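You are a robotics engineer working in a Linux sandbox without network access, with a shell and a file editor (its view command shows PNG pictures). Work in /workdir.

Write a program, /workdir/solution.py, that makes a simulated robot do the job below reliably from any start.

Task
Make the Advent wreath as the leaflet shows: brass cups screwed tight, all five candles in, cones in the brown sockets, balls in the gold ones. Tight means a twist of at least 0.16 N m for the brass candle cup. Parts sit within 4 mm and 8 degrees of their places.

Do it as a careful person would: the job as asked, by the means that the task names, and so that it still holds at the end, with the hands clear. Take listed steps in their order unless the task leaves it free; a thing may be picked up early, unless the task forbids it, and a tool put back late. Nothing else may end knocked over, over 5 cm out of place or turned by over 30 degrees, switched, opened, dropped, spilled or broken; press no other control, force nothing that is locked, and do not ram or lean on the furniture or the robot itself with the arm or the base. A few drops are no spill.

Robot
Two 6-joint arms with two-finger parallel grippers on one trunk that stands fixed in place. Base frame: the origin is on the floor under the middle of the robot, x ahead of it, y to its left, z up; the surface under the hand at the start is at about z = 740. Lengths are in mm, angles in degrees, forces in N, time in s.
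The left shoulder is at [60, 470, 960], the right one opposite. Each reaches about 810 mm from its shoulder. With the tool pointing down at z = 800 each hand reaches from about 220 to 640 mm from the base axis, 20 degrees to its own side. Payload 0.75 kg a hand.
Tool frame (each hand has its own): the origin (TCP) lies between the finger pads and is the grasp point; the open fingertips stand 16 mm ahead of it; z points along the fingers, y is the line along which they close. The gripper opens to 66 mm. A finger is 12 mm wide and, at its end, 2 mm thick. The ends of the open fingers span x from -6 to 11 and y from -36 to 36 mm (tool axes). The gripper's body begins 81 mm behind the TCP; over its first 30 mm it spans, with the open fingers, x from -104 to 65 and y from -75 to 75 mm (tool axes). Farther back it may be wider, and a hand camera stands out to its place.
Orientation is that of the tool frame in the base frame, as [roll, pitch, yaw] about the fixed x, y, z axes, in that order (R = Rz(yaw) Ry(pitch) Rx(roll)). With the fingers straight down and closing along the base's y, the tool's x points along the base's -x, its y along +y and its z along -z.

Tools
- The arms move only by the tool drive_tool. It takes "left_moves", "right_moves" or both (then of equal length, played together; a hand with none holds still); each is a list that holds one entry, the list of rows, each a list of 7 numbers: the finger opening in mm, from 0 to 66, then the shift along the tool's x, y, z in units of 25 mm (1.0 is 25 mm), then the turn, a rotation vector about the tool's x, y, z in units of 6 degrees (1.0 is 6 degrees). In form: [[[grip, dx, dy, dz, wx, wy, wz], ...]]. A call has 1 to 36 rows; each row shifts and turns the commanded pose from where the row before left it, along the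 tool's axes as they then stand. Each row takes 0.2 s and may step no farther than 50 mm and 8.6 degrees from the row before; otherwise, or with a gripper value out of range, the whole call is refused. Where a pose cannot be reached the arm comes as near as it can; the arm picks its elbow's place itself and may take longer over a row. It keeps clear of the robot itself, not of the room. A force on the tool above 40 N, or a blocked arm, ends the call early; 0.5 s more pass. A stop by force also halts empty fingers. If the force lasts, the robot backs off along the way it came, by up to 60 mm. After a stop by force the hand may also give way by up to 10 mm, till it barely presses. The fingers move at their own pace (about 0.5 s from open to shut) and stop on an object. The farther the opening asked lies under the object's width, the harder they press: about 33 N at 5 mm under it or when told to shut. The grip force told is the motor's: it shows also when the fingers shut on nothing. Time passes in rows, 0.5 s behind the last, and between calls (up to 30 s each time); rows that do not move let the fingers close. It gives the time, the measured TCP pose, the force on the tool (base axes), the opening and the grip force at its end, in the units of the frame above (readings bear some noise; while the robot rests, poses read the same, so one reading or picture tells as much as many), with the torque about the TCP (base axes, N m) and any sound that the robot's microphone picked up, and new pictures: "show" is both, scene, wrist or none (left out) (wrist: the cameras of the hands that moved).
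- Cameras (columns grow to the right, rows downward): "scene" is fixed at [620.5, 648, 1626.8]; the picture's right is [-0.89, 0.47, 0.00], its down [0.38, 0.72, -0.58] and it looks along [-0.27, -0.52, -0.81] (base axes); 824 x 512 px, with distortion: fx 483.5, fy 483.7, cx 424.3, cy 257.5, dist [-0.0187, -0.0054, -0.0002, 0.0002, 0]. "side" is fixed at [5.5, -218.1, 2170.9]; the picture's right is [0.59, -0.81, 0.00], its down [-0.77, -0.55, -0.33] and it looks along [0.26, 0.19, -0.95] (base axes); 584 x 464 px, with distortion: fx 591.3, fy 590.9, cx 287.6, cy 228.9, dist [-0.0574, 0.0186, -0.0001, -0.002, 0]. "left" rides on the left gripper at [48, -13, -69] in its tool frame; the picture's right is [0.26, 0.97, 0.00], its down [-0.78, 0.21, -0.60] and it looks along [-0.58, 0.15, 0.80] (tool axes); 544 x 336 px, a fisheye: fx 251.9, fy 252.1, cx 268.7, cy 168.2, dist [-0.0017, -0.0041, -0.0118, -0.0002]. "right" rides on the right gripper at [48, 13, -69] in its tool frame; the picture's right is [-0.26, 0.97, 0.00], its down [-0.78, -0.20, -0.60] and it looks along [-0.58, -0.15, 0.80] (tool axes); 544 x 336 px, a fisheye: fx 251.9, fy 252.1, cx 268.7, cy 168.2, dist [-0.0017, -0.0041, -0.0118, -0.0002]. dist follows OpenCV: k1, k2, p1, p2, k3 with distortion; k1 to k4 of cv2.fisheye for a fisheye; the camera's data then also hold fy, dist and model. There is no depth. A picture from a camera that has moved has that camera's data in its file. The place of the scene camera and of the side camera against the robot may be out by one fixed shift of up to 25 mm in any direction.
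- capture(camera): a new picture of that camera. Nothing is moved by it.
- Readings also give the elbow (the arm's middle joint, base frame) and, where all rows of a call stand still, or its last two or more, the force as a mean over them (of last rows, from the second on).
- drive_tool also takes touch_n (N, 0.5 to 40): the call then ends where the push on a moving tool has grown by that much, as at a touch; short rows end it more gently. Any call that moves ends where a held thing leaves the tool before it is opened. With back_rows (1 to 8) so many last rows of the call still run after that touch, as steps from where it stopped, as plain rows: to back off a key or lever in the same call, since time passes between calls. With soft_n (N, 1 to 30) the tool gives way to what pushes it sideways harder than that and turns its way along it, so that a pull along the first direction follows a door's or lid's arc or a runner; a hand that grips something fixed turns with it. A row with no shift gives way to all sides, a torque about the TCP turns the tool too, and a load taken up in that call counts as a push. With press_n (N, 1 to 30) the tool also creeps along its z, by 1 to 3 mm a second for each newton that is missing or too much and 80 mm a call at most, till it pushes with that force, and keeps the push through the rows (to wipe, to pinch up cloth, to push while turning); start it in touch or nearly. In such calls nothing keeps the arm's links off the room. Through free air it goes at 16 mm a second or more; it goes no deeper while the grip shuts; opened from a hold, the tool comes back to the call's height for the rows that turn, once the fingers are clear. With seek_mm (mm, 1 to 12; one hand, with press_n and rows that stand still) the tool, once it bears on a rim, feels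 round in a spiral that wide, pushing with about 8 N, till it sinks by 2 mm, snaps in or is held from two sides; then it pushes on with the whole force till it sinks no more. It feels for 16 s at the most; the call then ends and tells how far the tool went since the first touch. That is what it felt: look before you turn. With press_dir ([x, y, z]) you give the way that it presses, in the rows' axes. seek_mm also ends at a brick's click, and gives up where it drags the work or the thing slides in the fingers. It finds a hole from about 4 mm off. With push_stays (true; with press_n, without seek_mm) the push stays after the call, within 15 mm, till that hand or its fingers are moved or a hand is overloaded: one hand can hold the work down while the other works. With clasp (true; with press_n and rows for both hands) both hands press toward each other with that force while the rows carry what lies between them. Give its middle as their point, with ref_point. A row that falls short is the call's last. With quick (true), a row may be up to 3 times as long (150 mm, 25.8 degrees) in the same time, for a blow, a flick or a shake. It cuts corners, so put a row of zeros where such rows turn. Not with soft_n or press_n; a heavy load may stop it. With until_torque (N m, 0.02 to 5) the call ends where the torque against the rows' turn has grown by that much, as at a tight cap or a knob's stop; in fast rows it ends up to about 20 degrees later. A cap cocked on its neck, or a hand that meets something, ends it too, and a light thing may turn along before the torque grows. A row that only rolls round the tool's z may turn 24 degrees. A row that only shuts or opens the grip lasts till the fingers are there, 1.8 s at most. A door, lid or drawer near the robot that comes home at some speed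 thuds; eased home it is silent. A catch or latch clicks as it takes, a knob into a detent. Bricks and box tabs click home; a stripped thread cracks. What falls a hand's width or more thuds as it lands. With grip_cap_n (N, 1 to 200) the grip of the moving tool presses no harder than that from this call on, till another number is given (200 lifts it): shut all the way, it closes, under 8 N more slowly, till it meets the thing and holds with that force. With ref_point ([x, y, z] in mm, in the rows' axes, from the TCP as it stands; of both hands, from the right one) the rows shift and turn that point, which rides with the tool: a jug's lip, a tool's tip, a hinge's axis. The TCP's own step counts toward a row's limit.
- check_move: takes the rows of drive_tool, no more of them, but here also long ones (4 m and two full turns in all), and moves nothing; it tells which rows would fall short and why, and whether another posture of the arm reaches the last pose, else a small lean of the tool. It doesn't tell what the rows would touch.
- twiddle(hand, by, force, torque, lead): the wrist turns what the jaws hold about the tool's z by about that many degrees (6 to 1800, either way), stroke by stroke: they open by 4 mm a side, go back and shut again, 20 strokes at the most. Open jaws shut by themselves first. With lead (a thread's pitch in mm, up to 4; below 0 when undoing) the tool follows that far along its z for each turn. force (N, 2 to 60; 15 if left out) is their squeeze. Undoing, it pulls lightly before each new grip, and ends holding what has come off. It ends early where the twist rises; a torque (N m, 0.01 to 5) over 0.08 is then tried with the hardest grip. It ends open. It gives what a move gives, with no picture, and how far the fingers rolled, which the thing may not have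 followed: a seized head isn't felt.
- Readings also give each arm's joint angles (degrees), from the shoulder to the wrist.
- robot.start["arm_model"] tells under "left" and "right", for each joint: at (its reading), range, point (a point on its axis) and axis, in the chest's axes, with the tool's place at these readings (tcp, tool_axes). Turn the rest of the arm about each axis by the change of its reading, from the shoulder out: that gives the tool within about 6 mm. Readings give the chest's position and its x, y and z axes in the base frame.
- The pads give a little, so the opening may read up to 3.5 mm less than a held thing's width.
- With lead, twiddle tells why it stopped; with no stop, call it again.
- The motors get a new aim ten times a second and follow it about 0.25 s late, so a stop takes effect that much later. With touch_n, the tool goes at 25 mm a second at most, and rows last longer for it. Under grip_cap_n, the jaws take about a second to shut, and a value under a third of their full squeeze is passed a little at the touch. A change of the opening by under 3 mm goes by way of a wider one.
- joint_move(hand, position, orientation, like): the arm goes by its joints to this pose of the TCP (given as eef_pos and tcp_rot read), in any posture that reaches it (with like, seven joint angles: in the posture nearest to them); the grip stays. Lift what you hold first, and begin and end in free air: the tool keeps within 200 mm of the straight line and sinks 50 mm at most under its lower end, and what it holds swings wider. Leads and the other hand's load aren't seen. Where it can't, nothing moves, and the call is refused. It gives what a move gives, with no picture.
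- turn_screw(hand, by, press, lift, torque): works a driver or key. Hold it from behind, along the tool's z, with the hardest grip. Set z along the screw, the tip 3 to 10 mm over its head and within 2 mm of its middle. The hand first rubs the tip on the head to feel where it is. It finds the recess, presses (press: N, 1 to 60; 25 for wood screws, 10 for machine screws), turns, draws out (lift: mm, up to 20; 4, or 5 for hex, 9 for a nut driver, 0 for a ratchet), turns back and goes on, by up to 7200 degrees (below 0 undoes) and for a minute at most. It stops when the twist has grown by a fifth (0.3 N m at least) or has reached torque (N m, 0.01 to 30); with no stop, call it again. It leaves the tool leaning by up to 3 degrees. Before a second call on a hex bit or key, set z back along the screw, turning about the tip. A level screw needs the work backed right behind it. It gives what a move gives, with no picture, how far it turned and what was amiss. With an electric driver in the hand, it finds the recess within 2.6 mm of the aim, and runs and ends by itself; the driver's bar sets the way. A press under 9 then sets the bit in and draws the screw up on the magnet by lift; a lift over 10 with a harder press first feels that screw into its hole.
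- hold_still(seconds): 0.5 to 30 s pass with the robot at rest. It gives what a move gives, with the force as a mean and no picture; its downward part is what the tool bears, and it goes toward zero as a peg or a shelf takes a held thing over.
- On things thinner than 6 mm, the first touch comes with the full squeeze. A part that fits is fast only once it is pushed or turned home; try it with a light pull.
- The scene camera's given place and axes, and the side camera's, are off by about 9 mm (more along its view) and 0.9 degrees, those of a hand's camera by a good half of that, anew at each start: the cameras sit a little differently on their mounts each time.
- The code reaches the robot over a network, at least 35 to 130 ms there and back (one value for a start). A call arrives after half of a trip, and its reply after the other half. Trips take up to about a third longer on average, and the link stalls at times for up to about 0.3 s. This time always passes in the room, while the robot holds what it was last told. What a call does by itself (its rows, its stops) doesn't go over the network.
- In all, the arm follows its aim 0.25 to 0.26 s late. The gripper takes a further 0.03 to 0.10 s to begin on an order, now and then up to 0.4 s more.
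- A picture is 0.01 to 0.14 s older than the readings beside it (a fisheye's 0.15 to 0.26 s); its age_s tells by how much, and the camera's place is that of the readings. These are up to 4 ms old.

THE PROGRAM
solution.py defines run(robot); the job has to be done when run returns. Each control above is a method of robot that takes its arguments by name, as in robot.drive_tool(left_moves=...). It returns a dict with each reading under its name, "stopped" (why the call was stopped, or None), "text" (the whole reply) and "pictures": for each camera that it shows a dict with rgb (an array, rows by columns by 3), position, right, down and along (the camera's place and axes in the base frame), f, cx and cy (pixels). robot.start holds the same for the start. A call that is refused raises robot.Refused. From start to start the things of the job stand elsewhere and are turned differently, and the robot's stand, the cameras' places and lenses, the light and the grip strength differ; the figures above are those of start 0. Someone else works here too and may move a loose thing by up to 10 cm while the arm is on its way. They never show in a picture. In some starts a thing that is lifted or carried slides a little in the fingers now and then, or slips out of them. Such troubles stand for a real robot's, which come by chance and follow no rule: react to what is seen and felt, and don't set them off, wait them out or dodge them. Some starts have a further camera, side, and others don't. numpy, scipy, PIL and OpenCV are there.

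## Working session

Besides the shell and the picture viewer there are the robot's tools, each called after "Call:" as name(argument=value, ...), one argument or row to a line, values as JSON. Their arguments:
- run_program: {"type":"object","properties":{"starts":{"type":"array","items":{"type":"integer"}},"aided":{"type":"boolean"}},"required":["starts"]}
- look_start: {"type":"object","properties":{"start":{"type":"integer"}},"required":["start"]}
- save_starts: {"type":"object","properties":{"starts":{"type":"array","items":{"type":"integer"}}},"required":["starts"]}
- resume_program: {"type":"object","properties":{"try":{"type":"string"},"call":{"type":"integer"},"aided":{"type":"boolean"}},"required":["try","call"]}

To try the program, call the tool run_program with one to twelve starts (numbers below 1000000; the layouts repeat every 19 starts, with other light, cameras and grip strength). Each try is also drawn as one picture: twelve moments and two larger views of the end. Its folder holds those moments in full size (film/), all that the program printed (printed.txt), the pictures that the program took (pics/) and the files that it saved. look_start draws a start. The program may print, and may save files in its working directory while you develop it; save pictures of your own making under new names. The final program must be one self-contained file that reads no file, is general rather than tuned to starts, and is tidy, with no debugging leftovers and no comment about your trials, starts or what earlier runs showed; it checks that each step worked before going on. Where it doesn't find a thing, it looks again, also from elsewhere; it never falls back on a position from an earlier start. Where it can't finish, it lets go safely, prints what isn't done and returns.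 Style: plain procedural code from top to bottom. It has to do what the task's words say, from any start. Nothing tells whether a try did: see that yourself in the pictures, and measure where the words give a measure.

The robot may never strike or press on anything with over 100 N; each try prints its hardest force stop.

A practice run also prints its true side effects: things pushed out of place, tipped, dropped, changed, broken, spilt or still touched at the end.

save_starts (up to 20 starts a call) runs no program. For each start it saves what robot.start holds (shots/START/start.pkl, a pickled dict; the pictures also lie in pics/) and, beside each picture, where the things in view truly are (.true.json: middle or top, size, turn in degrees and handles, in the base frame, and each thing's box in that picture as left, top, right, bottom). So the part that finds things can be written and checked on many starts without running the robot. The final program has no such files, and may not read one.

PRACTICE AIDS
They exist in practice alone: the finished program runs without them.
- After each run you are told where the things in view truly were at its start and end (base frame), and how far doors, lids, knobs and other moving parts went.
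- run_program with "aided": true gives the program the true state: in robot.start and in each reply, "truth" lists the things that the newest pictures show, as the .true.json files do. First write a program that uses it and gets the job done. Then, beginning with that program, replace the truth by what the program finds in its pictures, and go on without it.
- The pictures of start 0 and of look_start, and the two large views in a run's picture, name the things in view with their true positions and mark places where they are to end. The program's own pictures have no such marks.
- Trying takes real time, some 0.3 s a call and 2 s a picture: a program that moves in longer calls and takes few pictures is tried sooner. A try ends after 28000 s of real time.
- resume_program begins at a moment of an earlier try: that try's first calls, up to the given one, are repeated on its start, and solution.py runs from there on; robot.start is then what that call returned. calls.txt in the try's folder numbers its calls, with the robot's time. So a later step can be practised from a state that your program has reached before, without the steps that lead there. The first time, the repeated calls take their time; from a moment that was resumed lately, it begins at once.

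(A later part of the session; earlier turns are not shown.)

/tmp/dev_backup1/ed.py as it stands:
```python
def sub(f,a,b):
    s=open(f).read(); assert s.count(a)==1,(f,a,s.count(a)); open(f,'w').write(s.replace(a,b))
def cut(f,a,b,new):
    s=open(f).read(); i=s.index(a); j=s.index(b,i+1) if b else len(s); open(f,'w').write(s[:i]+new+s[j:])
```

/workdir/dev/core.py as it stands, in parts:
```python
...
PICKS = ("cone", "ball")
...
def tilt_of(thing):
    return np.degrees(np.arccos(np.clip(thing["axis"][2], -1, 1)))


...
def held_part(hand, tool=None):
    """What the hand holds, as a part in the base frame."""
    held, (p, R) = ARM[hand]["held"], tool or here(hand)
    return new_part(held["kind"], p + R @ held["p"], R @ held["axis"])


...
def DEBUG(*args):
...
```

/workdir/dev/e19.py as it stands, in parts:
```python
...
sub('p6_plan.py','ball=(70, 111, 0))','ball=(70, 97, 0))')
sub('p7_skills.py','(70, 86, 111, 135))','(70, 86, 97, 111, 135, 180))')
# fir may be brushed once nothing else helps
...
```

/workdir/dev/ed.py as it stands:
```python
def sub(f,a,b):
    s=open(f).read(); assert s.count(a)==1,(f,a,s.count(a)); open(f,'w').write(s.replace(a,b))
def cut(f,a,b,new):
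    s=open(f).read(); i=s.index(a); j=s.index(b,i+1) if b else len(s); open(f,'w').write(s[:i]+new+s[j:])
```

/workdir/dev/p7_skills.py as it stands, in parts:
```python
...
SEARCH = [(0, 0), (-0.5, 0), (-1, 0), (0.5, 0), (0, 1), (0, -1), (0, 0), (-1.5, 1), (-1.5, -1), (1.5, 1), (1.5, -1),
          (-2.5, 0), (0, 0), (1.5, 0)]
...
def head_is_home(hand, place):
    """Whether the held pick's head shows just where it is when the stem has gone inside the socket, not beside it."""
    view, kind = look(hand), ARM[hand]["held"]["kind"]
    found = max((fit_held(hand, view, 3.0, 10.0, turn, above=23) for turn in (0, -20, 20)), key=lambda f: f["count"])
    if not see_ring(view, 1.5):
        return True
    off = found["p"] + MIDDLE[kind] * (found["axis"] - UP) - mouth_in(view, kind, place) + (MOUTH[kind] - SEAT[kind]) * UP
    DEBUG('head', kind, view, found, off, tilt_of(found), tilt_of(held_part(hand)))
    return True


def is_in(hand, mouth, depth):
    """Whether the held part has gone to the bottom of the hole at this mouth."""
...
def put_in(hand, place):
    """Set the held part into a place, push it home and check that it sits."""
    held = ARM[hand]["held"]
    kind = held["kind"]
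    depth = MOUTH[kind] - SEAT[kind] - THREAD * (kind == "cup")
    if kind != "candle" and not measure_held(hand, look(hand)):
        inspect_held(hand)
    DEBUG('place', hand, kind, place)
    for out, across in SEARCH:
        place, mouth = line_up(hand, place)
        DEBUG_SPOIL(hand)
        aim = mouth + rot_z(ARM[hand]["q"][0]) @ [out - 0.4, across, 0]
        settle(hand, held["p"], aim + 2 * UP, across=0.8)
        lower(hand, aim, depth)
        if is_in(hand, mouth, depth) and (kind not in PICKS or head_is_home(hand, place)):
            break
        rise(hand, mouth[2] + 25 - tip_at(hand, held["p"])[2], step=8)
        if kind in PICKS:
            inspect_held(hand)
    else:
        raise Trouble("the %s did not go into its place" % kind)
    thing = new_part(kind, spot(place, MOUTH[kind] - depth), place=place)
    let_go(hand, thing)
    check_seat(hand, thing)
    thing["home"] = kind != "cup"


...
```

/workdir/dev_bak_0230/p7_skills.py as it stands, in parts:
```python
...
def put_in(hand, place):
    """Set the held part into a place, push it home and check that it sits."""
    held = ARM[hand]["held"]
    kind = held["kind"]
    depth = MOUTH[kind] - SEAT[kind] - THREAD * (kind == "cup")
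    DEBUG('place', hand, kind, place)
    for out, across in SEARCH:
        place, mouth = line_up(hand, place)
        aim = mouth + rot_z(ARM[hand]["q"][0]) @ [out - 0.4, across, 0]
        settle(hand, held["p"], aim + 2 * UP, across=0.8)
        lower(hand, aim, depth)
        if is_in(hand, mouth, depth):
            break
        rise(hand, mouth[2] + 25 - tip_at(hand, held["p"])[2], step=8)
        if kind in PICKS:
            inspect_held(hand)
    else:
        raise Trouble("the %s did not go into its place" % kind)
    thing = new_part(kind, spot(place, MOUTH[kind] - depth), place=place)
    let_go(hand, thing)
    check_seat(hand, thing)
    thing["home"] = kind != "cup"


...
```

```bash
cd /workdir/dev && cat > hs.py <<'E'
import re,glob,sys
import numpy as np
rows=[]
for f in sorted(glob.glob('../runs/%s_start*/debug.txt'%(sys.argv[1] if len(sys.argv)>1 else '025'))):
    L=open(f).read().split('\n')
    for i,l in enumerate(L):
        m=re.search(r'^c(\d+).*#(\d+) head (\w+) \[n(\d+) s([\d.]+) .*?\]\] \[(.*?)\] ([\d.]+) ([\d.]+)',l)
        if not m: continue
        off=np.array(m.group(6).split(),float)
        tr=[x for x in L[max(0,i-6):i] if ' try ' in x][-1]
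        miss=np.array(re.search(r'\[(.*?)\]',tr).group(1).split(),float)
        nxt=' | '.join(x for x in L[i+1:i+5] if 'placed' in x or 'sit right' in x or 'Trouble' in x or 'trouble' in x)
        pm=re.search(r'placed \w+ \[n(\d+) s([\d.]+)',nxt)
        bad='sit right' in nxt
        rows.append((f.split('/')[2],m.group(1),m.group(2),m.group(3),int(m.group(4)),float(m.group(5)),off,float(m.group(7)),float(m.group(8)),miss,bad,pm.group(2) if pm else None))
for r in sorted(rows,key=lambda r:(r[3],r[10],np.hypot(*r[6][:2]))):
    print(r[0][4:],'c'+r[1],'#'+r[2],r[3],'BAD' if r[10] else 'ok ','n%d s%.2f'%(r[4],r[5]),'off %.1f z %.1f'%(np.hypot(*r[6][:2]),r[6][2]),'tilt %.0f held %.0f'%(r[7],r[8]),'miss %.1f z %.1f'%(np.hypot(*r[9][:2]),r[9][2]),r[11])
E
python3 hs.py 025
```

```text
start161 c1170 #223 ball ok  n70 s0.67 off 0.2 z 0.1 tilt 1 held 1 miss 0.4 z -18.7 0.90
start160 c702 #129 ball ok  n88 s0.81 off 0.3 z -0.7 tilt 3 held 2 miss 1.5 z -19.6 0.69
start164 c993 #231 ball ok  n83 s0.78 off 0.3 z -0.2 tilt 19 held 1 miss 0.4 z -18.6 0.69
start161 c1136 #216 ball ok  n64 s0.64 off 0.4 z -0.6 tilt 4 held 0 miss 0.8 z -19.9 0.73
start163 c791 #149 ball ok  n75 s0.74 off 0.6 z -0.2 tilt 18 held 1 miss 0.7 z -19.4 0.88
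start165 c777 #152 ball ok  n87 s0.84 off 0.9 z -0.7 tilt 2 held 1 miss 0.7 z -18.8 0.86
start161 c1023 #194 ball ok  n70 s0.65 off 0.9 z -0.4 tilt 19 held 1 miss 1.2 z -19.2 0.78
start161 c1101 #209 ball ok  n89 s0.88 off 0.9 z 1.3 tilt 13 held 2 miss 0.2 z -18.2 0.80
start161 c1063 #202 ball ok  n84 s0.82 off 1.0 z -0.6 tilt 1 held 1 miss 1.1 z -18.1 0.68
start162 c877 #168 ball ok  n68 s0.67 off 1.0 z -0.1 tilt 19 held 1 miss 1.1 z -19.0 0.89
start160 c786 #143 ball ok  n105 s0.88 off 1.0 z 0.2 tilt 3 held 1 miss 1.0 z -18.9 0.91
start151 c846 #186 ball ok  n73 s0.74 off 1.2 z -1.0 tilt 2 held 1 miss 1.1 z -19.5 0.85
start151 c541 #112 ball ok  n66 s0.71 off 1.2 z -0.4 tilt 1 held 1 miss 0.5 z -20.1 0.87
start163 c751 #142 ball ok  n69 s0.66 off 1.3 z -0.7 tilt 18 held 1 miss 1.6 z -19.1 0.65
start160 c823 #150 ball ok  n105 s0.93 off 1.3 z -0.9 tilt 3 held 2 miss 1.6 z -19.1 0.69
start160 c739 #136 ball ok  n77 s0.78 off 1.3 z -0.4 tilt 21 held 0 miss 1.2 z -19.4 0.67
start162 c843 #161 ball ok  n59 s0.66 off 1.3 z -0.5 tilt 1 held 1 miss 1.4 z -19.3 0.72
start152 c674 #158 ball ok  n50 s0.57 off 1.4 z -0.4 tilt 22 held 2 miss 0.3 z -19.1 0.62
start149 c681 #147 ball ok  n66 s0.59 off 1.4 z 3.7 tilt 5 held 1 miss 1.2 z -13.7 0.80
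start162 c799 #151 ball ok  n82 s0.82 off 1.4 z -0.5 tilt 20 held 1 miss 1.3 z -18.8 0.83
start150 c1528 #352 ball ok  n96 s0.86 off 1.5 z -0.6 tilt 1 held 1 miss 1.1 z -18.9 0.78
start165 c848 #166 ball ok  n76 s0.72 off 1.6 z -0.4 tilt 19 held 1 miss 1.7 z -18.4 0.87
start151 c883 #193 ball ok  n68 s0.72 off 1.6 z -0.6 tilt 18 held 1 miss 0.4 z -19.7 0.89
start150 c1289 #299 ball ok  n84 s0.82 off 1.8 z -0.5 tilt 19 held 1 miss 1.6 z -19.2 0.78
start162 c752 #142 ball ok  n74 s0.85 off 1.9 z -0.7 tilt 19 held 1 miss 1.4 z -18.9 0.77
start163 c711 #135 ball ok  n76 s0.83 off 1.9 z -0.7 tilt 23 held 1 miss 1.8 z -18.8 0.88
start163 c609 #119 ball ok  n76 s0.76 off 2.0 z -0.9 tilt 23 held 1 miss 1.7 z -19.3 0.78
start164 c1106 #254 ball ok  n87 s0.87 off 2.0 z -0.8 tilt 18 held 2 miss 0.6 z -18.7 0.84
start150 c1254 #291 ball ok  n71 s0.70 off 2.0 z 0.4 tilt 1 held 2 miss 1.4 z -19.0 0.85
start164 c1032 #238 ball ok  n90 s0.88 off 2.1 z -1.3 tilt 18 held 1 miss 1.6 z -19.1 0.88
start165 c813 #159 ball ok  n79 s0.77 off 2.1 z -0.8 tilt 1 held 1 miss 1.8 z -20.1 0.71
start150 c1460 #338 ball ok  n86 s0.86 off 2.5 z -0.9 tilt 21 held 1 miss 0.9 z -18.5 0.83
start160 c858 #157 ball ok  n97 s0.82 off 2.5 z -0.6 tilt 17 held 0 miss 2.2 z -19.2 0.80
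start149 c836 #176 ball ok  n84 s0.87 off 2.8 z -0.7 tilt 5 held 2 miss 1.1 z -19.1 0.88
start165 c738 #145 ball ok  n89 s0.90 off 2.9 z -1.2 tilt 1 held 1 miss 1.7 z -19.2 0.89
start164 c1065 #245 ball ok  n82 s0.79 off 3.2 z -1.8 tilt 22 held 2 miss 1.0 z -18.9 0.75
start151 c486 #102 ball ok  n91 s0.85 off 3.8 z -0.9 tilt 20 held 0 miss 2.3 z -19.5 0.81
start149 c1200 #258 ball ok  n78 s0.78 off 4.8 z -0.7 tilt 18 held 7 miss 0.8 z -17.9 0.73
start151 c445 #94 ball ok  n38 s0.42 off 4.8 z -1.2 tilt 19 held 2 miss 3.2 z -19.9 0.81
start149 c780 #166 ball ok  n103 s0.87 off 8.3 z -0.1 tilt 2 held 1 miss 2.9 z -18.4 0.46
start150 c1347 #311 ball BAD n9 s0.08 off 0.4 z -0.2 tilt 2 held 1 miss 0.5 z -19.9 0.00
start152 c414 #94 ball BAD n11 s0.13 off 0.7 z -2.8 tilt 18 held 1 miss 1.0 z -19.7 0.05
start152 c499 #115 ball BAD n61 s0.75 off 2.3 z 0.2 tilt 18 held 2 miss 2.5 z -20.3 0.03
start152 c585 #136 ball BAD n44 s0.54 off 4.1 z -1.6 tilt 19 held 0 miss 0.7 z -19.1 0.05
start151 c1010 #224 ball BAD n73 s0.80 off 4.2 z -1.6 tilt 18 held 2 miss 3.2 z -21.7 0.11
start149 c902 #190 ball BAD n15 s0.09 off 5.3 z 4.9 tilt 22 held 2 miss 3.4 z -12.8 0.09
start149 c1085 #230 ball BAD n56 s0.43 off 7.0 z 1.6 tilt 3 held 2 miss 2.6 z -15.0 0.28
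start160 c590 #108 cone ok  n88 s0.91 off 0.3 z 3.1 tilt 12 held 1 miss 1.5 z -17.3 0.90
start164 c887 #210 cone ok  n81 s0.91 off 0.3 z 2.6 tilt 18 held 1 miss 0.9 z -18.0 0.89
start161 c846 #159 cone ok  n95 s0.94 off 0.5 z 1.7 tilt 7 held 1 miss 1.0 z -17.6 0.86
start161 c923 #173 cone ok  n84 s0.74 off 0.5 z 0.2 tilt 4 held 1 miss 0.6 z -18.3 0.80
start163 c467 #91 cone ok  n82 s0.90 off 0.6 z 2.8 tilt 11 held 1 miss 1.7 z -17.7 0.84
start165 c701 #138 cone ok  n85 s0.89 off 0.8 z 3.3 tilt 13 held 1 miss 1.5 z -18.1 0.86
start151 c387 #83 cone ok  n66 s0.84 off 0.9 z 0.9 tilt 5 held 0 miss 0.8 z -18.7 0.91
start150 c794 #183 cone ok  n84 s0.78 off 0.9 z -0.0 tilt 2 held 1 miss 0.6 z -17.6 0.84
start164 c956 #224 cone ok  n92 s0.81 off 1.1 z 0.6 tilt 3 held 1 miss 0.5 z -17.8 0.88
start160 c659 #122 cone ok  n99 s0.90 off 1.1 z 0.6 tilt 15 held 1 miss 0.4 z -18.1 0.90
start164 c849 #203 cone ok  n88 s0.73 off 1.1 z 0.6 tilt 2 held 1 miss 1.2 z -17.5 0.89
start163 c572 #112 cone ok  n90 s0.91 off 1.2 z 2.4 tilt 8 held 1 miss 1.3 z -17.0 0.89
start152 c296 #70 cone ok  n72 s0.89 off 1.2 z 3.1 tilt 14 held 1 miss 1.1 z -18.4 0.79
start149 c624 #135 cone ok  n108 s0.90 off 1.3 z 1.2 tilt 3 held 1 miss 0.3 z -17.2 0.83
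start165 c631 #124 cone ok  n78 s0.88 off 1.3 z 2.8 tilt 11 held 1 miss 1.8 z -18.5 0.92
start165 c586 #116 cone ok  n86 s0.86 off 1.3 z -0.3 tilt 17 held 0 miss 1.1 z -18.3 0.91
start163 c502 #98 cone ok  n76 s0.88 off 1.4 z 0.3 tilt 2 held 0 miss 1.4 z -18.7 0.94
start151 c348 #76 cone ok  n65 s0.83 off 1.4 z 0.4 tilt 3 held 0 miss 1.8 z -19.1 0.87
start164 c923 #217 cone ok  n76 s0.76 off 1.4 z 2.1 tilt 13 held 1 miss 0.5 z -18.6 0.92
start162 c676 #128 cone ok  n89 s0.94 off 1.5 z 3.5 tilt 10 held 1 miss 1.4 z -17.5 0.86
start151 c176 #45 cone ok  n74 s0.87 off 1.5 z 2.9 tilt 12 held 1 miss 0.8 z -17.7 0.89
start149 c210 #53 cone ok  n103 s0.90 off 1.5 z 2.2 tilt 14 held 0 miss 1.1 z -17.8 0.82
start165 c665 #131 cone ok  n89 s0.93 off 1.6 z 3.8 tilt 11 held 1 miss 0.7 z -18.2 0.87
start165 c550 #109 cone ok  n79 s0.84 off 1.6 z 0.5 tilt 2 held 2 miss 1.5 z -18.3 0.79
start162 c640 #121 cone ok  n77 s0.71 off 1.7 z 0.3 tilt 2 held 0 miss 0.6 z -18.0 0.77
start162 c598 #114 cone ok  n91 s0.83 off 1.7 z 0.8 tilt 4 held 0 miss 1.3 z -18.0 0.78
start164 c813 #196 cone ok  n74 s0.89 off 1.7 z 2.9 tilt 12 held 1 miss 1.0 z -18.3 0.92
start152 c259 #63 cone ok  n82 s0.91 off 1.7 z 3.8 tilt 10 held 3 miss 1.4 z -18.6 0.86
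start150 c985 #223 cone ok  n84 s0.89 off 1.7 z 1.0 tilt 5 held 1 miss 1.1 z -17.0 0.85
start152 c331 #77 cone ok  n89 s0.94 off 1.8 z 1.6 tilt 15 held 2 miss 1.7 z -17.7 0.72
start152 c219 #56 cone ok  n67 s0.83 off 1.8 z 1.2 tilt 17 held 2 miss 1.5 z -17.8 0.87
start150 c894 #201 cone ok  n85 s0.82 off 1.9 z 0.6 tilt 2 held 0 miss 0.5 z -17.3 0.89
start160 c624 #115 cone ok  n91 s0.84 off 1.9 z 2.1 tilt 14 held 1 miss 1.6 z -17.8 0.91
start149 c345 #79 cone ok  n92 s0.79 off 1.9 z 1.0 tilt 4 held 1 miss 0.5 z -17.7 0.80
start163 c537 #105 cone ok  n75 s0.84 off 2.1 z 2.5 tilt 12 held 2 miss 0.7 z -17.0 0.90
start149 c245 #60 cone ok  n81 s0.80 off 2.1 z 1.4 tilt 6 held 1 miss 0.6 z -18.0 0.88
start164 c776 #188 cone ok  n83 s0.75 off 2.2 z 0.6 tilt 1 held 0 miss 2.4 z -18.0 0.90
start160 c548 #100 cone ok  n100 s0.93 off 2.2 z 2.3 tilt 15 held 1 miss 0.9 z -18.1 0.88
start161 c989 #187 cone ok  n90 s0.95 off 2.2 z 1.7 tilt 13 held 2 miss 0.3 z -18.4 0.86
start151 c135 #38 cone ok  n72 s0.88 off 2.3 z 1.2 tilt 17 held 1 miss 1.1 z -18.8 0.79
start162 c710 #135 cone ok  n81 s0.77 off 2.3 z -0.1 tilt 2 held 2 miss 2.5 z -17.9 0.78
start161 c882 #166 cone ok  n101 s0.93 off 2.4 z 2.8 tilt 21 held 1 miss 0.6 z -16.3 0.73
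start161 c957 #180 cone ok  n92 s0.95 off 2.4 z 3.6 tilt 13 held 0 miss 1.0 z -17.1 0.86
start160 c510 #93 cone ok  n83 s0.89 off 2.5 z 0.8 tilt 19 held 3 miss 1.2 z -17.1 0.87
start163 c434 #84 cone ok  n90 s0.87 off 3.3 z 0.9 tilt 8 held 3 miss 1.5 z -18.4 0.88
start151 c306 #69 cone ok  n64 s0.63 off 3.5 z 3.2 tilt 21 held 3 miss 3.4 z -14.5 0.81
start150 c284 #73 cone ok  n81 s0.72 off 3.7 z -0.2 tilt 1 held 0 miss 0.6 z -17.6 0.85
start149 c175 #46 cone ok  n71 s0.58 off 4.1 z 1.1 tilt 17 held 3 miss 3.4 z -18.4 0.75
start150 c514 #123 cone BAD n71 s0.62 off 1.2 z -0.9 tilt 1 held 1 miss 1.7 z -18.2 0.00
start150 c358 #88 cone BAD n57 s0.49 off 2.0 z 2.5 tilt 26 held 1 miss 0.1 z -12.7 0.04
start150 c134 #38 cone BAD n47 s0.40 off 2.0 z -1.0 tilt 12 held 1 miss 0.8 z -18.5 0.27
```

```bash
cd /workdir/dev && cat p1_base.py p8_run.py
```

```text
"""Assemble the Advent wreath in the leaflet's order: cups, pillar, cones, balls, red candles.

Lengths are in mm. Each arm first calibrates itself and its camera against the ring;
after that every grasp and insertion is aimed by fitting outlines in the wrist pictures.
"""
import cv2
import numpy as np
from scipy.optimize import least_squares
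from scipy.spatial.distance import cdist
from scipy.spatial.transform import Rotation

# ---------------------------------------------------------------- geometry

TABLE = 740.0
# The robot's platform, and the half width and the top of each arm's foot on it.
PLATFORM_EDGE, PLATFORM_TOP = 181.0, 835.0
FOOT_SIZE, FOOT_TOP = 76.0, 985.0
UP = np.array([0.0, 0.0, 1.0])
SIDE = {"left": 1.0, "right": -1.0}
OTHER = {"left": "right", "right": "left"}
UPPER_ARM, ELBOW_STEP, FOREARM, HAND_LENGTH = 300.0, 59.55, 300.0, 199.8
JOINT_LOW = np.radians([-170, -100, 24, -170, -100, -170])
JOINT_HIGH = np.radians([170, 67, 172, 170, 122, 170])
OPEN = 66.0

ARM = {}      # per hand: readings, command, calibration, what it holds
WORLD = {}    # the robot and all that is known about the table


class Trouble(Exception):
    """A step did not work; the caller may look again and retry."""


def unit(v):
    return v / (np.linalg.norm(v, axis=-1, keepdims=True) + 1e-12)


def rot_y(a):
    c, s = np.cos(a), np.sin(a)
    return np.array([[c, 0, s], [0, 1, 0], [-s, 0, c]])


def rot_z(a):
    c, s = np.cos(a), np.sin(a)
    return np.array([[c, -s, 0], [s, c, 0], [0, 0, 1]])


def from_vector(v):
    return cv2.Rodrigues(np.asarray(v, float))[0]


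def to_vector(R):
    return Rotation.from_matrix(R).as_rotvec()


def pointing(yaw, pitch=0.0):
    """Tool axes: fingers down, leaning forward by pitch toward the direction yaw (degrees)."""
    return rot_z(np.radians(yaw)) @ rot_y(np.radians(180.0 - pitch))


def shoulder(hand):
    return np.array([60.0, 470.0 * SIDE[hand], 960.0])


def bearing(hand, point):
    d = np.asarray(point, float)[:2] - shoulder(hand)[:2]
    return np.degrees(np.arctan2(d[1], d[0]))


def chain(hand, q):
    """Tool place and axes, and each joint's place and axis."""
    R1 = rot_z(q[0])
    R2 = R1 @ rot_y(q[1])
    R3 = R2 @ rot_y(q[2])
    R4 = R3 @ rot_z(q[3])
    R5 = R4 @ rot_y(q[4])
    R6 = R5 @ rot_z(q[5])
    base = shoulder(hand)
    elbow = base + R2 @ [ELBOW_STEP, 0, UPPER_ARM]
    wrist = elbow + FOREARM * R3[:, 2]
    places = np.array([base, base, elbow, wrist, wrist, wrist])
    axes = np.array([UP, R2[:, 1], R3[:, 1], R4[:, 2], R5[:, 1], R6[:, 2]])
    return wrist + HAND_LENGTH * R6[:, 2], R6, places, axes


def forward(hand, q):
    return chain(hand, q)[:2]


def jacobian(hand, q, point=None):
    p, _, places, axes = chain(hand, q)
    return np.vstack([np.cross(axes, (p if point is None else point) - places).T, axes.T])


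def inverse(hand, p, R):
    """Joint angles for a tool pose (elbow up, wrist bent down), or None if out of reach."""
    w = p - HAND_LENGTH * R[:, 2] - shoulder(hand)
    reach = np.hypot(w[0], w[1])
    link, step = np.hypot(ELBOW_STEP, UPPER_ARM), np.arctan2(ELBOW_STEP, UPPER_ARM)
    cosine = (w @ w - link ** 2 - FOREARM ** 2) / (2 * link * FOREARM)
    if abs(cosine) > 1:
        return None
    bend = np.arccos(cosine)
    waist = np.arctan2(w[1], w[0])
    lean = np.arctan2(reach, w[2]) - np.arctan2(FOREARM * np.sin(bend), link + FOREARM * np.cos(bend)) - step
    M = (rot_z(waist) @ rot_y(lean + bend + step)).T @ R
    return np.array([waist, lean, bend + step, np.arctan2(M[1, 2], M[0, 2]),
                     np.arccos(np.clip(M[2, 2], -1, 1)), np.arctan2(M[2, 1], -M[2, 0])])


def joints_for(hand, p, R):
    """The motor angles that truly put the tool at this pose, or None if the arm cannot."""
    q = inverse(hand, np.asarray(p, float), R)
    if q is None:
        return None
    q = q - ARM[hand]["offset"]
    return q if np.all(q > JOINT_LOW) and np.all(q < JOINT_HIGH) else None



# ---------------------------------------------------------------- the job

STEPS = ("cup", "pillar", "cone", "ball", "candle")
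NAMES = {"cup": "brass cups screwed tight", "pillar": "pillar candle in the dish", "cone": "cones in the brown sockets",
         "ball": "balls in the gold sockets", "candle": "red candles in the cups"}


def carry(route, kind):
    if route is None:
        WORLD["band"] = BARE_BAND
        raise Trouble("no loose %s is within reach" % kind)
    hand, thing, angle, goal = route
    if not pick_up(hand, thing, angle):
        return
    if goal["place"] is None:
        set_down(hand, goal)
    else:
        put_in(hand, goal["place"])


def astray(things):
    """Those of these parts that lie on or inside the ring."""
    return [t for t in things if np.linalg.norm((middle_of(t) - WORLD["ring"][0])[:2]) < RING_RADIUS + 40]


def bring_round(degrees):
    """Turn the ring, and look again if that may have carried a loose part along."""
    carried = astray([t for kind in STEPS for t in loose(kind)])
    turn_ring_to(degrees)
    if carried:
        survey()


def next_cup():
    """Screw a cup tight, or bring one to a stud, or turn the ring to bring studs within reach."""
    studs = workable(unfinished("cup"), 0)
    for stud in studs:
        if stud in mounted("cup"):
            return screw_tight(mounted("cup")[stud])
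    for cups in (astray(loose("cup")), loose("cup") if studs else []):
        route = best_route(cups, studs) or best_shift(cups, studs or BELONGS["cup"])
        if route:
            return carry(route, "cup")
    if studs:
        return carry(None, "cup")
    turn = max(range(-180, 181, 15), key=lambda a: (len(workable(unfinished("cup"), a)), -abs(a)))
    if not turn:
        raise Trouble("no stud can be brought within reach")
    bring_round(ring_turn() + turn)


def next_part(kind):
    """Fill the place farthest from the loose parts, or else lay an awkward part down anew."""
    parts, supplier = mounted(kind), shoulder("left" if kind in PICKS else "right")
    places = [k for k in unfinished(kind) if k in usable(kind)]
    for place in sorted(places, key=lambda k: (k not in parts, -np.linalg.norm(spot(k, 0) - supplier))):
        route = relayed_route(kind, place, 18) or relayed_route(kind, place, 6)
        if route:
            return carry(route, kind)
    carry(best_shift(loose(kind), places) or best_shift(loose(kind), usable(kind)), kind)


def recover(trouble):
    """Free the hands and look at everything again."""
    print("Trouble:", trouble)
    DEBUG('TROUBLE', trouble)
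    WORLD["failures"] += [(hand, *here(hand)) for hand in SIDE if not parked(hand)]
    for hand in SIDE:
        free_hand(hand)
    survey()


def next_action(abandoned):
    """Do what comes next by the leaflet; returns False when nothing is left."""
    steps = [kind for kind in STEPS if kind not in abandoned and set(unfinished(kind)) & set(usable(kind))]
    WORLD["step"] = steps[0] if steps else None
    if WORLD["step"] == "cup":
        next_cup()
    elif abs(ring_turn()) > 22 and "turn" not in abandoned and not mounted("pillar"):
        WORLD["step"] = "turn"
        bring_round(handy_turn())
    elif steps:
        next_part(steps[0])
    else:
        return False
    return True


def assemble():
    """Work through the leaflet, looking again after each trouble and once more at the end."""
    troubles, trouble, checked = [], None, False
    for _ in range(150):
        try:
            if trouble:
                recover(trouble)
                trouble = None
            if next_action([step for step in troubles if troubles.count(step) >= 7] + DEBUG_SKIP()):
                checked = False
            elif checked:
                return
            else:
                survey()
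                checked = True
        except Trouble as error:
            trouble = error
            troubles.append(WORLD["step"])
            if troubles.count(WORLD["step"]) > 9:
                return


def run(robot):
    begin(robot)
    try:
        calibrate()
        WORLD.update({"ring at first": WORLD["ring"][1], "wall": WORLD["ring"][0][1] - WALL_FROM_RING, "step": None})
        survey()
        DEBUG_PREPARE()
        assemble()
        for hand in SIDE:
            free_hand(hand)
            park(hand)
    except Trouble as trouble:
        print("Trouble:", trouble)
    DEBUG('END')
    for kind in STEPS:
        if unfinished(kind):
            print("Not done: %s (%d missing)" % (NAMES[kind], len(unfinished(kind))))
```

```bash
cd /workdir/dev && python3 - <<'E'
from ed import *
f='p7_skills.py'
sub(f,"""    DEBUG('head', kind, view, found, off, tilt_of(found), tilt_of(held_part(hand)))
    return True
""","""    DEBUG('head', kind, view, found, off, tilt_of(found), tilt_of(held_part(hand)))
    return found["share"] > 0.56 and np.hypot(off[0], off[1]) < 4
""")
sub(f,"""    DEBUG('place', hand, kind, place)
    for out, across in SEARCH:""","""    DEBUG('place', hand, kind, place)
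    times_down = 0
    for out, across in SEARCH:""")
sub(f,"""        if is_in(hand, mouth, depth) and (kind not in PICKS or head_is_home(hand, place)):
            break
""","""        if is_in(hand, mouth, depth):
            times_down += 1
            if kind not in PICKS or times_down > 3 or head_is_home(hand, place):
                break
""")
E
cat p6_plan.py
```

```text
# ---------------------------------------------------------------- keeping clear

WALL_FROM_RING = 620.0
CRUISE = TABLE + 150
# Sections of a finger: tool z, least and greatest tool x, inner and outer face beyond the pad.
FINGER_SECTIONS = [(16, -2, 9, 0, 2), (5, -6, 12, 0.5, 7), (-8, -11, 15, 1, 13), (-22, -17, 19, 2, 19),
                   (-36, -22, 24, 3, 25), (-50, -28, 28, 4, 28), (-65, -26, 22, 4, 26)]
FINGER_BALLS = np.array([(x, y, z, 1) for z, x0, x1, *faces in FINGER_SECTIONS for y in faces
                         for x in np.linspace(x0, x1, int((x1 - x0) / 14) + 2)], float)
BODY_BALLS = np.array([(x, y, -85, 13) for x in (-16, 10) for y in np.linspace(-65, 65, 9)]
                      + [(x, y, -117, 21) for x in (-100, -72) for y in (-10, 10)]
                      + [(-45, 0, -122, 16), (-8, 0, -118, 30), (0, 0, -160, 42), (0, 0, -200, 40)], float)


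def arm_balls(hand, q, width, held=None):
    """Balls (x, y, z, radius) that cover the hand, what it holds and the forearm."""
    p, R, joints, _ = chain(hand, q + ARM[hand]["offset"])
    side = -13 * SIDE[hand]
    finger = FINGER_BALLS + [0, width / 2, 0, 0]
    balls = [finger, finger * [1, -1, 1, 1], BODY_BALLS, [(55, side, -83, 13), (35, side, -90, 12)]]
    if held:
        balls.append([(*(held["p"] + max(z, 0.7 * r) * held["axis"]), r) for r, z in SLICES[held["kind"]]])
    balls = np.concatenate(balls)
    balls[:, :3] = p + balls[:, :3] @ R.T
    forearm = [(*(joints[3] + s * (joints[2] - joints[3])), 42) for s in (0.2, 0.4, 0.6, 0.8, 1.0)]
    return np.vstack([balls, forearm])


def posts(ignore=()):
    """The ring and the parts, as upright cylinders (x, y, radius, top)."""
    rows = [(*spot(k, 0)[:2], 7.5, TABLE + SOCKET_TOP) for k in range(12) if k % 3 < 2]
    rows += [(*spot(k, 0)[:2], WORLD["band"], TABLE + 21) for k in range(12)] + [(*spot(CENTRE, 0)[:2], 31, TABLE + 23)]
    for thing in WORLD["things"]:
        if not any(thing is t for t in ignore):
            lean, widest = np.hypot(*thing["axis"][:2]), 0
            for r, z in SLICES[thing["kind"]][::-1]:
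                x, y, z = thing["p"] + z * thing["axis"]
                if r > widest or not standing(thing):
                    rows.append((x, y, r, z + r * lean))
                widest = max(widest, r)
    return np.array(rows)


def clearance_gauge(hand, width, ignore=(), held=None, other_too=False):
    """A function of the joint angles: the least gap between this arm and everything else."""
    cylinders, other = posts(ignore), ARM[OTHER[hand]]
    beside = arm_balls(OTHER[hand], other["q"], other["width"])[::2]

    def clearance(q):
        balls = arm_balls(hand, q, width, held)
        P, r = balls[:, :3], balls[:, 3]
        out = cdist(P[:, :2], cylinders[:, :2]) - cylinders[:, 2]
        over = P[:, 2:] - cylinders[:, 3]
        from_foot = np.abs(P - shoulder(hand)) - [FOOT_SIZE, FOOT_SIZE, FOOT_TOP - shoulder(hand)[2]]
        gaps = [np.where((out > 0) & (over > 0), np.sqrt(out ** 2 + over ** 2), np.maximum(out, over)).min(1),
                np.maximum(P[:, 0] - PLATFORM_EDGE, P[:, 2] - PLATFORM_TOP), P[:, 2] - TABLE + 8,
                np.linalg.norm(np.maximum(from_foot, 0), axis=1), P[:, 1] - WORLD["wall"], leaflet_distance(P)]
        gaps += [np.maximum(*box_distance(name, P)) + 3 for name in WORLD["boxes"]]
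        if other_too:
            gaps.append((cdist(P, beside[:, :3]) - beside[:, 3]).min(1) - 10)
        return (np.min(gaps, 0) - r).min()
    return clearance


def upward(hand, q, height, step=25.0):
    """Joint angles straight up to a tool height, drawing in where the arm gets too short."""
    p, R = forward(hand, q + ARM[hand]["offset"])
    path = [q]
    for z in np.linspace(p[2], height, int(max(0, height - p[2]) / step + 0.8) + 1)[1:]:
        p[2] = z
        for _ in range(12):
            q = joints_for(hand, p, R)
            if q is not None and np.abs(q - path[-1]).max() < 0.5:
                path.append(q)
                break
            p = p - 5 * radial(path[-1][0])
        else:
            break
    return path


def rise(hand, by, step=25.0):
    follow(hand, upward(hand, ARM[hand]["q"], ARM[hand]["p"][2] + by, step)[1:])


def travel(hand, p, R, grip=None):
    """Go up, across and down to a pose, by the lowest way that keeps clear of everything."""
    arm = ARM[hand]
    if arm["adrift"]:
        anchor(hand)
    goal = reachable(hand, p, R)
    clearance = clearance_gauge(hand, max(arm["width"], grip or 0), held=arm["held"], other_too=True)
    leaving, arriving = min(clearance(arm["q"]), 14) - 4, min(clearance(goal), 14) - 4
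    lowest = CRUISE if not arm["held"] and np.linalg.norm((p - arm["p"])[:2]) > 70 else 0
    ways = []
    for height in np.arange(max(p[2], arm["p"][2], lowest), 1160, 25):
        up, down = upward(hand, arm["q"], height), upward(hand, goal, height)[::-1]
        ends = min([clearance(q) - leaving for q in up] + [clearance(q) - arriving for q in down])
        for drawn_in in (0, 1, 2):
            middle = (up[-1] + down[0]) / 2 + drawn_in * np.radians([0, -12, 14, 0, 0, 0])
            across = between(hand, up[-1], middle) + between(hand, middle, down[0]) if drawn_in else \
                between(hand, up[-1], down[0])
            margin = min([ends] + [clearance(q) - 20 for q in [up[-1]] + across])
            ways.append((margin, up[1:] + across + down[1:]))
            if margin >= 0:
                break
        if margin >= 0:
            break
    margin, path = max(ways, key=lambda way: way[0])
    if margin < 0: DEBUG('   tight way', margin, leaving, arriving)
    if margin < -12:
        raise Trouble("the %s hand has no clear way to %s" % (hand, np.round(p)))
    stopped = follow(hand, path, grip)
    if stopped:
        raise Trouble("the %s hand was stopped: %s" % (hand, stopped))


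def parked(hand):
    return bool(np.linalg.norm(ARM[hand]["p"] - parking(hand)[0]) < 30)


def park(hand):
    if not parked(hand):
        travel(hand, *parking(hand))


# ---------------------------------------------------------------- choosing grasps

# Where the pads meet a part (height on its axis, and how far ahead of the tool's origin), and its width there.
GRIP = {"cup": (26.0, 8.0, 28.0), "pillar": (80.0, 2.0, 50.0), "cone": (40.0, 5.0, 31.0), "ball": (48.0, 5.0, 38.0),
        "candle": (90.0, 9.0, 17.0)}
# Angles between tool and part at which the hand's camera sees the part's foot, the best first.
ANGLES = {"cup": (0, 12, 24), "pillar": (0, 10, 20), "cone": (20, 30, 40), "ball": (20, 30, 40), "candle": (10, 0, 20, 25)}
LYING_ANGLES = (40, 50, 60, 30)
# Angles for a part that is only laid down again; below zero the camera is on the side of its top.
SHIFT_ANGLES = (0, 20, 40, 60, 75, 90, 110, 140, -20, -60, -75, -90, -110, -140)
# The tilts at which it may be let go; from a slant a cup falls on to its foot.
SHIFT_TILTS = {"cup": (0, 35, 104), "pillar": (0, 90), "cone": (86, 111), "ball": (70, 97), "candle": (0, 91)}
STEADY_TILTS = dict(TILTS, cone=(86, 111, 0), ball=(70, 97, 0))


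def narrow(kind):
    """The least opening that lets the fingers pass round a part."""
    return GRIP[kind][2] + 12


def opening(hand, thing, q):
    """How far to open the fingers round a part in this posture: wider where there is room."""
    gap = clearance_gauge(hand, narrow(thing["kind"]), (thing,))(q)
    return min(OPEN, narrow(thing["kind"]) + np.clip(2 * gap - 10, 0, 10))


def grip_height(thing):
    """Where along its axis a part is gripped; a pillar that stands on its head is taken near its foot."""
    return 20.0 if thing["kind"] == "pillar" and thing["axis"][2] < -0.95 else GRIP[thing["kind"]][0]


def grip_point(thing, R):
    """The tool's place for a grasp; slanting fingers take a cup higher up, to clear its wide base."""
    higher = min(4.0, 7 * np.linalg.norm(np.cross(thing["axis"], R[:, 2]))) * (thing["kind"] == "cup")
    return thing["p"] + (grip_height(thing) + higher) * thing["axis"] - GRIP[thing["kind"]][1] * R[:, 2]


def hover_distance(thing):
    """How far back along the tool the fingertips are clear of a part."""
    height, ahead, width = GRIP[thing["kind"]]
    return (SHAPE[thing["kind"]][-1][1] - height if standing(thing) else width / 2) + 38 - ahead


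def hover_point(thing, R):
    return grip_point(thing, R) - hover_distance(thing) * R[:, 2]


def merit(hand, poses, clearance):
    """How well the arm works through these tool poses, the first being the one that needs care; None if it cannot.
    A pose like those in which it has failed more than once counts for less."""
    postures = [joints_for(hand, *pose) for pose in poses]
    if any(q is None or q[4] < np.radians(18) or np.abs(q[[3, 5]]).max() > np.radians(162) for q in postures):
        return None
    gap = min(clearance(q) for q in postures)
    elbow, wrist, spin = np.degrees(postures[0][[2, 4, 5]])
    stretch = max(0, 44 - elbow, 32 - np.degrees(postures[-1][2]))
    failures = sum(h == hand and np.linalg.norm(p - poses[0][0]) < 110 and np.trace(R.T @ poses[0][1]) > 2.6
                   for h, p, R in WORLD["failures"])
    worth = min(gap, 12) - abs(spin) / 50 - stretch / 3 - max(0, 35 - wrist) / 3 - 6 * max(0, failures - 1)
    return worth if gap > 2 else None


def best_of(options):
    """The (merit, choice) pair of the highest merit, or None."""
    return max((option for option in options if option[0] is not None), key=lambda option: option[0], default=None)


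def grasp_merit(hand, thing, R, clearance):
    p, hover = grip_point(thing, R), hover_point(thing, R)
    return merit(hand, [(point, R) for point in (p, (p + hover) / 2, hover, p + 50 * UP)], clearance)


def attitudes(hand, thing, angle):
    """The tool's attitudes at this angle to a part's axis, with the fingers closing level."""
    x, y, z = thing["axis"]
    if abs(z) > 0.95:
        pitch = angle if z > 0 else angle % 360 - 180
        return [pointing(bearing(hand, thing["p"]) + turn, pitch) for turn in range(-150, 151, 15) if -50 < pitch < 100]
    tilt, heading = np.degrees([np.arccos(z), np.arctan2(y, x)])
    return [pointing(heading + 90 - 90 * s, angle - s * tilt) for s in (1, -1) if abs(angle - s * tilt) < 55]


def choose_grasp(hand, thing, angle, ignore=()):
    """The best attitude of the tool at this angle to a part: (merit, attitude), or None."""
    options = attitudes(hand, thing, angle)
    clearance = options and clearance_gauge(hand, narrow(thing["kind"]), (thing, *ignore))
    return best_of((grasp_merit(hand, thing, R, clearance), R) for R in options)


def part_at(kind, place):
    """The part of this kind at a place of the ring, real or imagined."""
    return mounted(kind).get(place) or new_part(kind, spot(place, SEAT[kind]), place=place)


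def seating_merit(hand, goal, angle, thing, spare):
    """How well a part gripped at this angle can be seated, with so many mm of reach to spare; None if it cannot."""
    farther = dict(goal, p=goal["p"] + spare * radial(np.radians(bearing(hand, goal["p"]))))
    worth, R = choose_grasp(hand, goal, angle, (thing,)) or (None, None)
    return worth if R is not None and grasp_merit(hand, farther, R, lambda q: 12) is not None else None


def best_route(things, places, spare=18.0):
    """The best way to take one of these parts to one of these places: (hand, part, angle, goal), or None."""
    routes, seatings = [], {}
    for thing in things:
        kind = thing["kind"]
        for hand in SIDE:
            for rank, angle in enumerate(ANGLES[kind] if standing(thing) else LYING_ANGLES * (kind in PICKS)):
                grasp = choose_grasp(hand, thing, angle)
                for place in places if grasp else ():
                    key, goal = (hand, angle, place, thing["place"]), part_at(kind, place)
                    if key not in seatings:
                        seatings[key] = seating_merit(hand, goal, angle, thing, spare)
                    if seatings[key] is not None:
                        merits = grasp[0], seatings[key]
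                        routes.append((min(merits) + 0.3 * max(merits) - 0.7 * rank, (hand, thing, angle, goal)))
    return (best_of(routes) or (None, None))[1]


def relayed_route(kind, place, spare):
    """A route that fills a place; if no hand reaches both it and a loose part, one by way of a nearer place."""
    parts = mounted(kind)
    route = best_route([parts[place]] if place in parts else loose(kind), [place], spare)
    if route or place in parts:
        return route
    stages = [k for k in usable(kind) if best_route([part_at(kind, k)], [place], spare) and best_route(loose(kind), [k])]
    return best_route([parts[k] for k in stages if k in parts], [place], spare) or best_route(loose(kind), stages)


def clear_spots(hand, room, ignore=()):
    """A few points of the bare table within a hand's easy reach; those with this much room and near the ring first."""
    X, Y = np.meshgrid(np.arange(240.0, 620, 20), np.arange(-560.0, 561, 20))
    points = np.stack([X.ravel(), Y.ravel(), np.full(X.size, TABLE)], -1)
    points = points[np.abs(np.linalg.norm((points - shoulder(hand))[:, :2], axis=1) - 420) < 140]
    cylinders, from_ring = posts(ignore), np.linalg.norm(points - WORLD["ring"][0], axis=1)
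    gaps = np.min([(cdist(points[:, :2], cylinders[:, :2]) - cylinders[:, 2]).min(1), from_ring - RING_RADIUS,
                   points[:, 0] - PLATFORM_EDGE, points[:, 1] - WORLD["wall"], leaflet_distance(points)]
                  + [box_distance(name, points)[0] for name in WORLD["boxes"]], 0)
    spots = []
    for i in np.argsort(0.05 * from_ring - np.minimum(gaps, room)):
        if len(spots) < 4 and gaps[i] > room / 2 and all(np.linalg.norm(points[i] - s) > 70 for s in spots):
            spots.append(points[i])
    return spots


def rests(hand, kind, tilts, ignore=()):
    """Poses in which a hand might leave a part on the bare table."""
    return [resting(kind, point, heading, tilt) for tilt in tilts
            for point in clear_spots(hand, 60 + 0.25 * SHAPE[kind][-1][1] * (1 + (tilt > 0)), ignore)
            for heading in range(0, 360, 30 if tilt else 360)]


def at_rest(goal):
    """Where a part that is let go in this pose ends."""
    return goal if tilt_of(goal) > 45 else new_part(goal["kind"], np.r_[goal["p"][:2], TABLE])


def best_shift(things, places):
    """A way to lay an awkward part down anew, so that a route opens, it is nearer upright or it is out of a
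    tight spot; given like a route."""
    for thing in things:
        kind, ways, cramped = thing["kind"], [], True
        for hand in SIDE:
            grasps = [(angle, grasp[0]) for angle in SHIFT_ANGLES for grasp in [choose_grasp(hand, thing, angle)] if grasp]
            cramped &= all(worth < 6 for _, worth in grasps)
            for goal in rests(hand, kind, SHIFT_TILTS[kind], (thing,)) if grasps else ():
                way = best_of((min(worth, landing[0]) - abs(angle - tilt_of(thing) * np.sign(angle)) / 20, angle)
                              for angle, worth in grasps for landing in [choose_grasp(hand, goal, angle, (thing,))] if landing)
                if way:
                    ways.append((way[0] - tilt_of(goal), (hand, thing, way[1], goal)))
        ways = [way for _, way in sorted(ways, key=lambda way: -way[0])]
        for some in (ways[:12], ways[12:]):
            ends = [at_rest(way[3]) for way in some]
            route = best_route(ends, places)
            if route:
                return next(way for way, end in zip(some, ends) if end is route[1])
        if ways and (cramped or tilt_of(ways[0][3]) < tilt_of(thing) - 30):
            return ways[0]
    return None
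```

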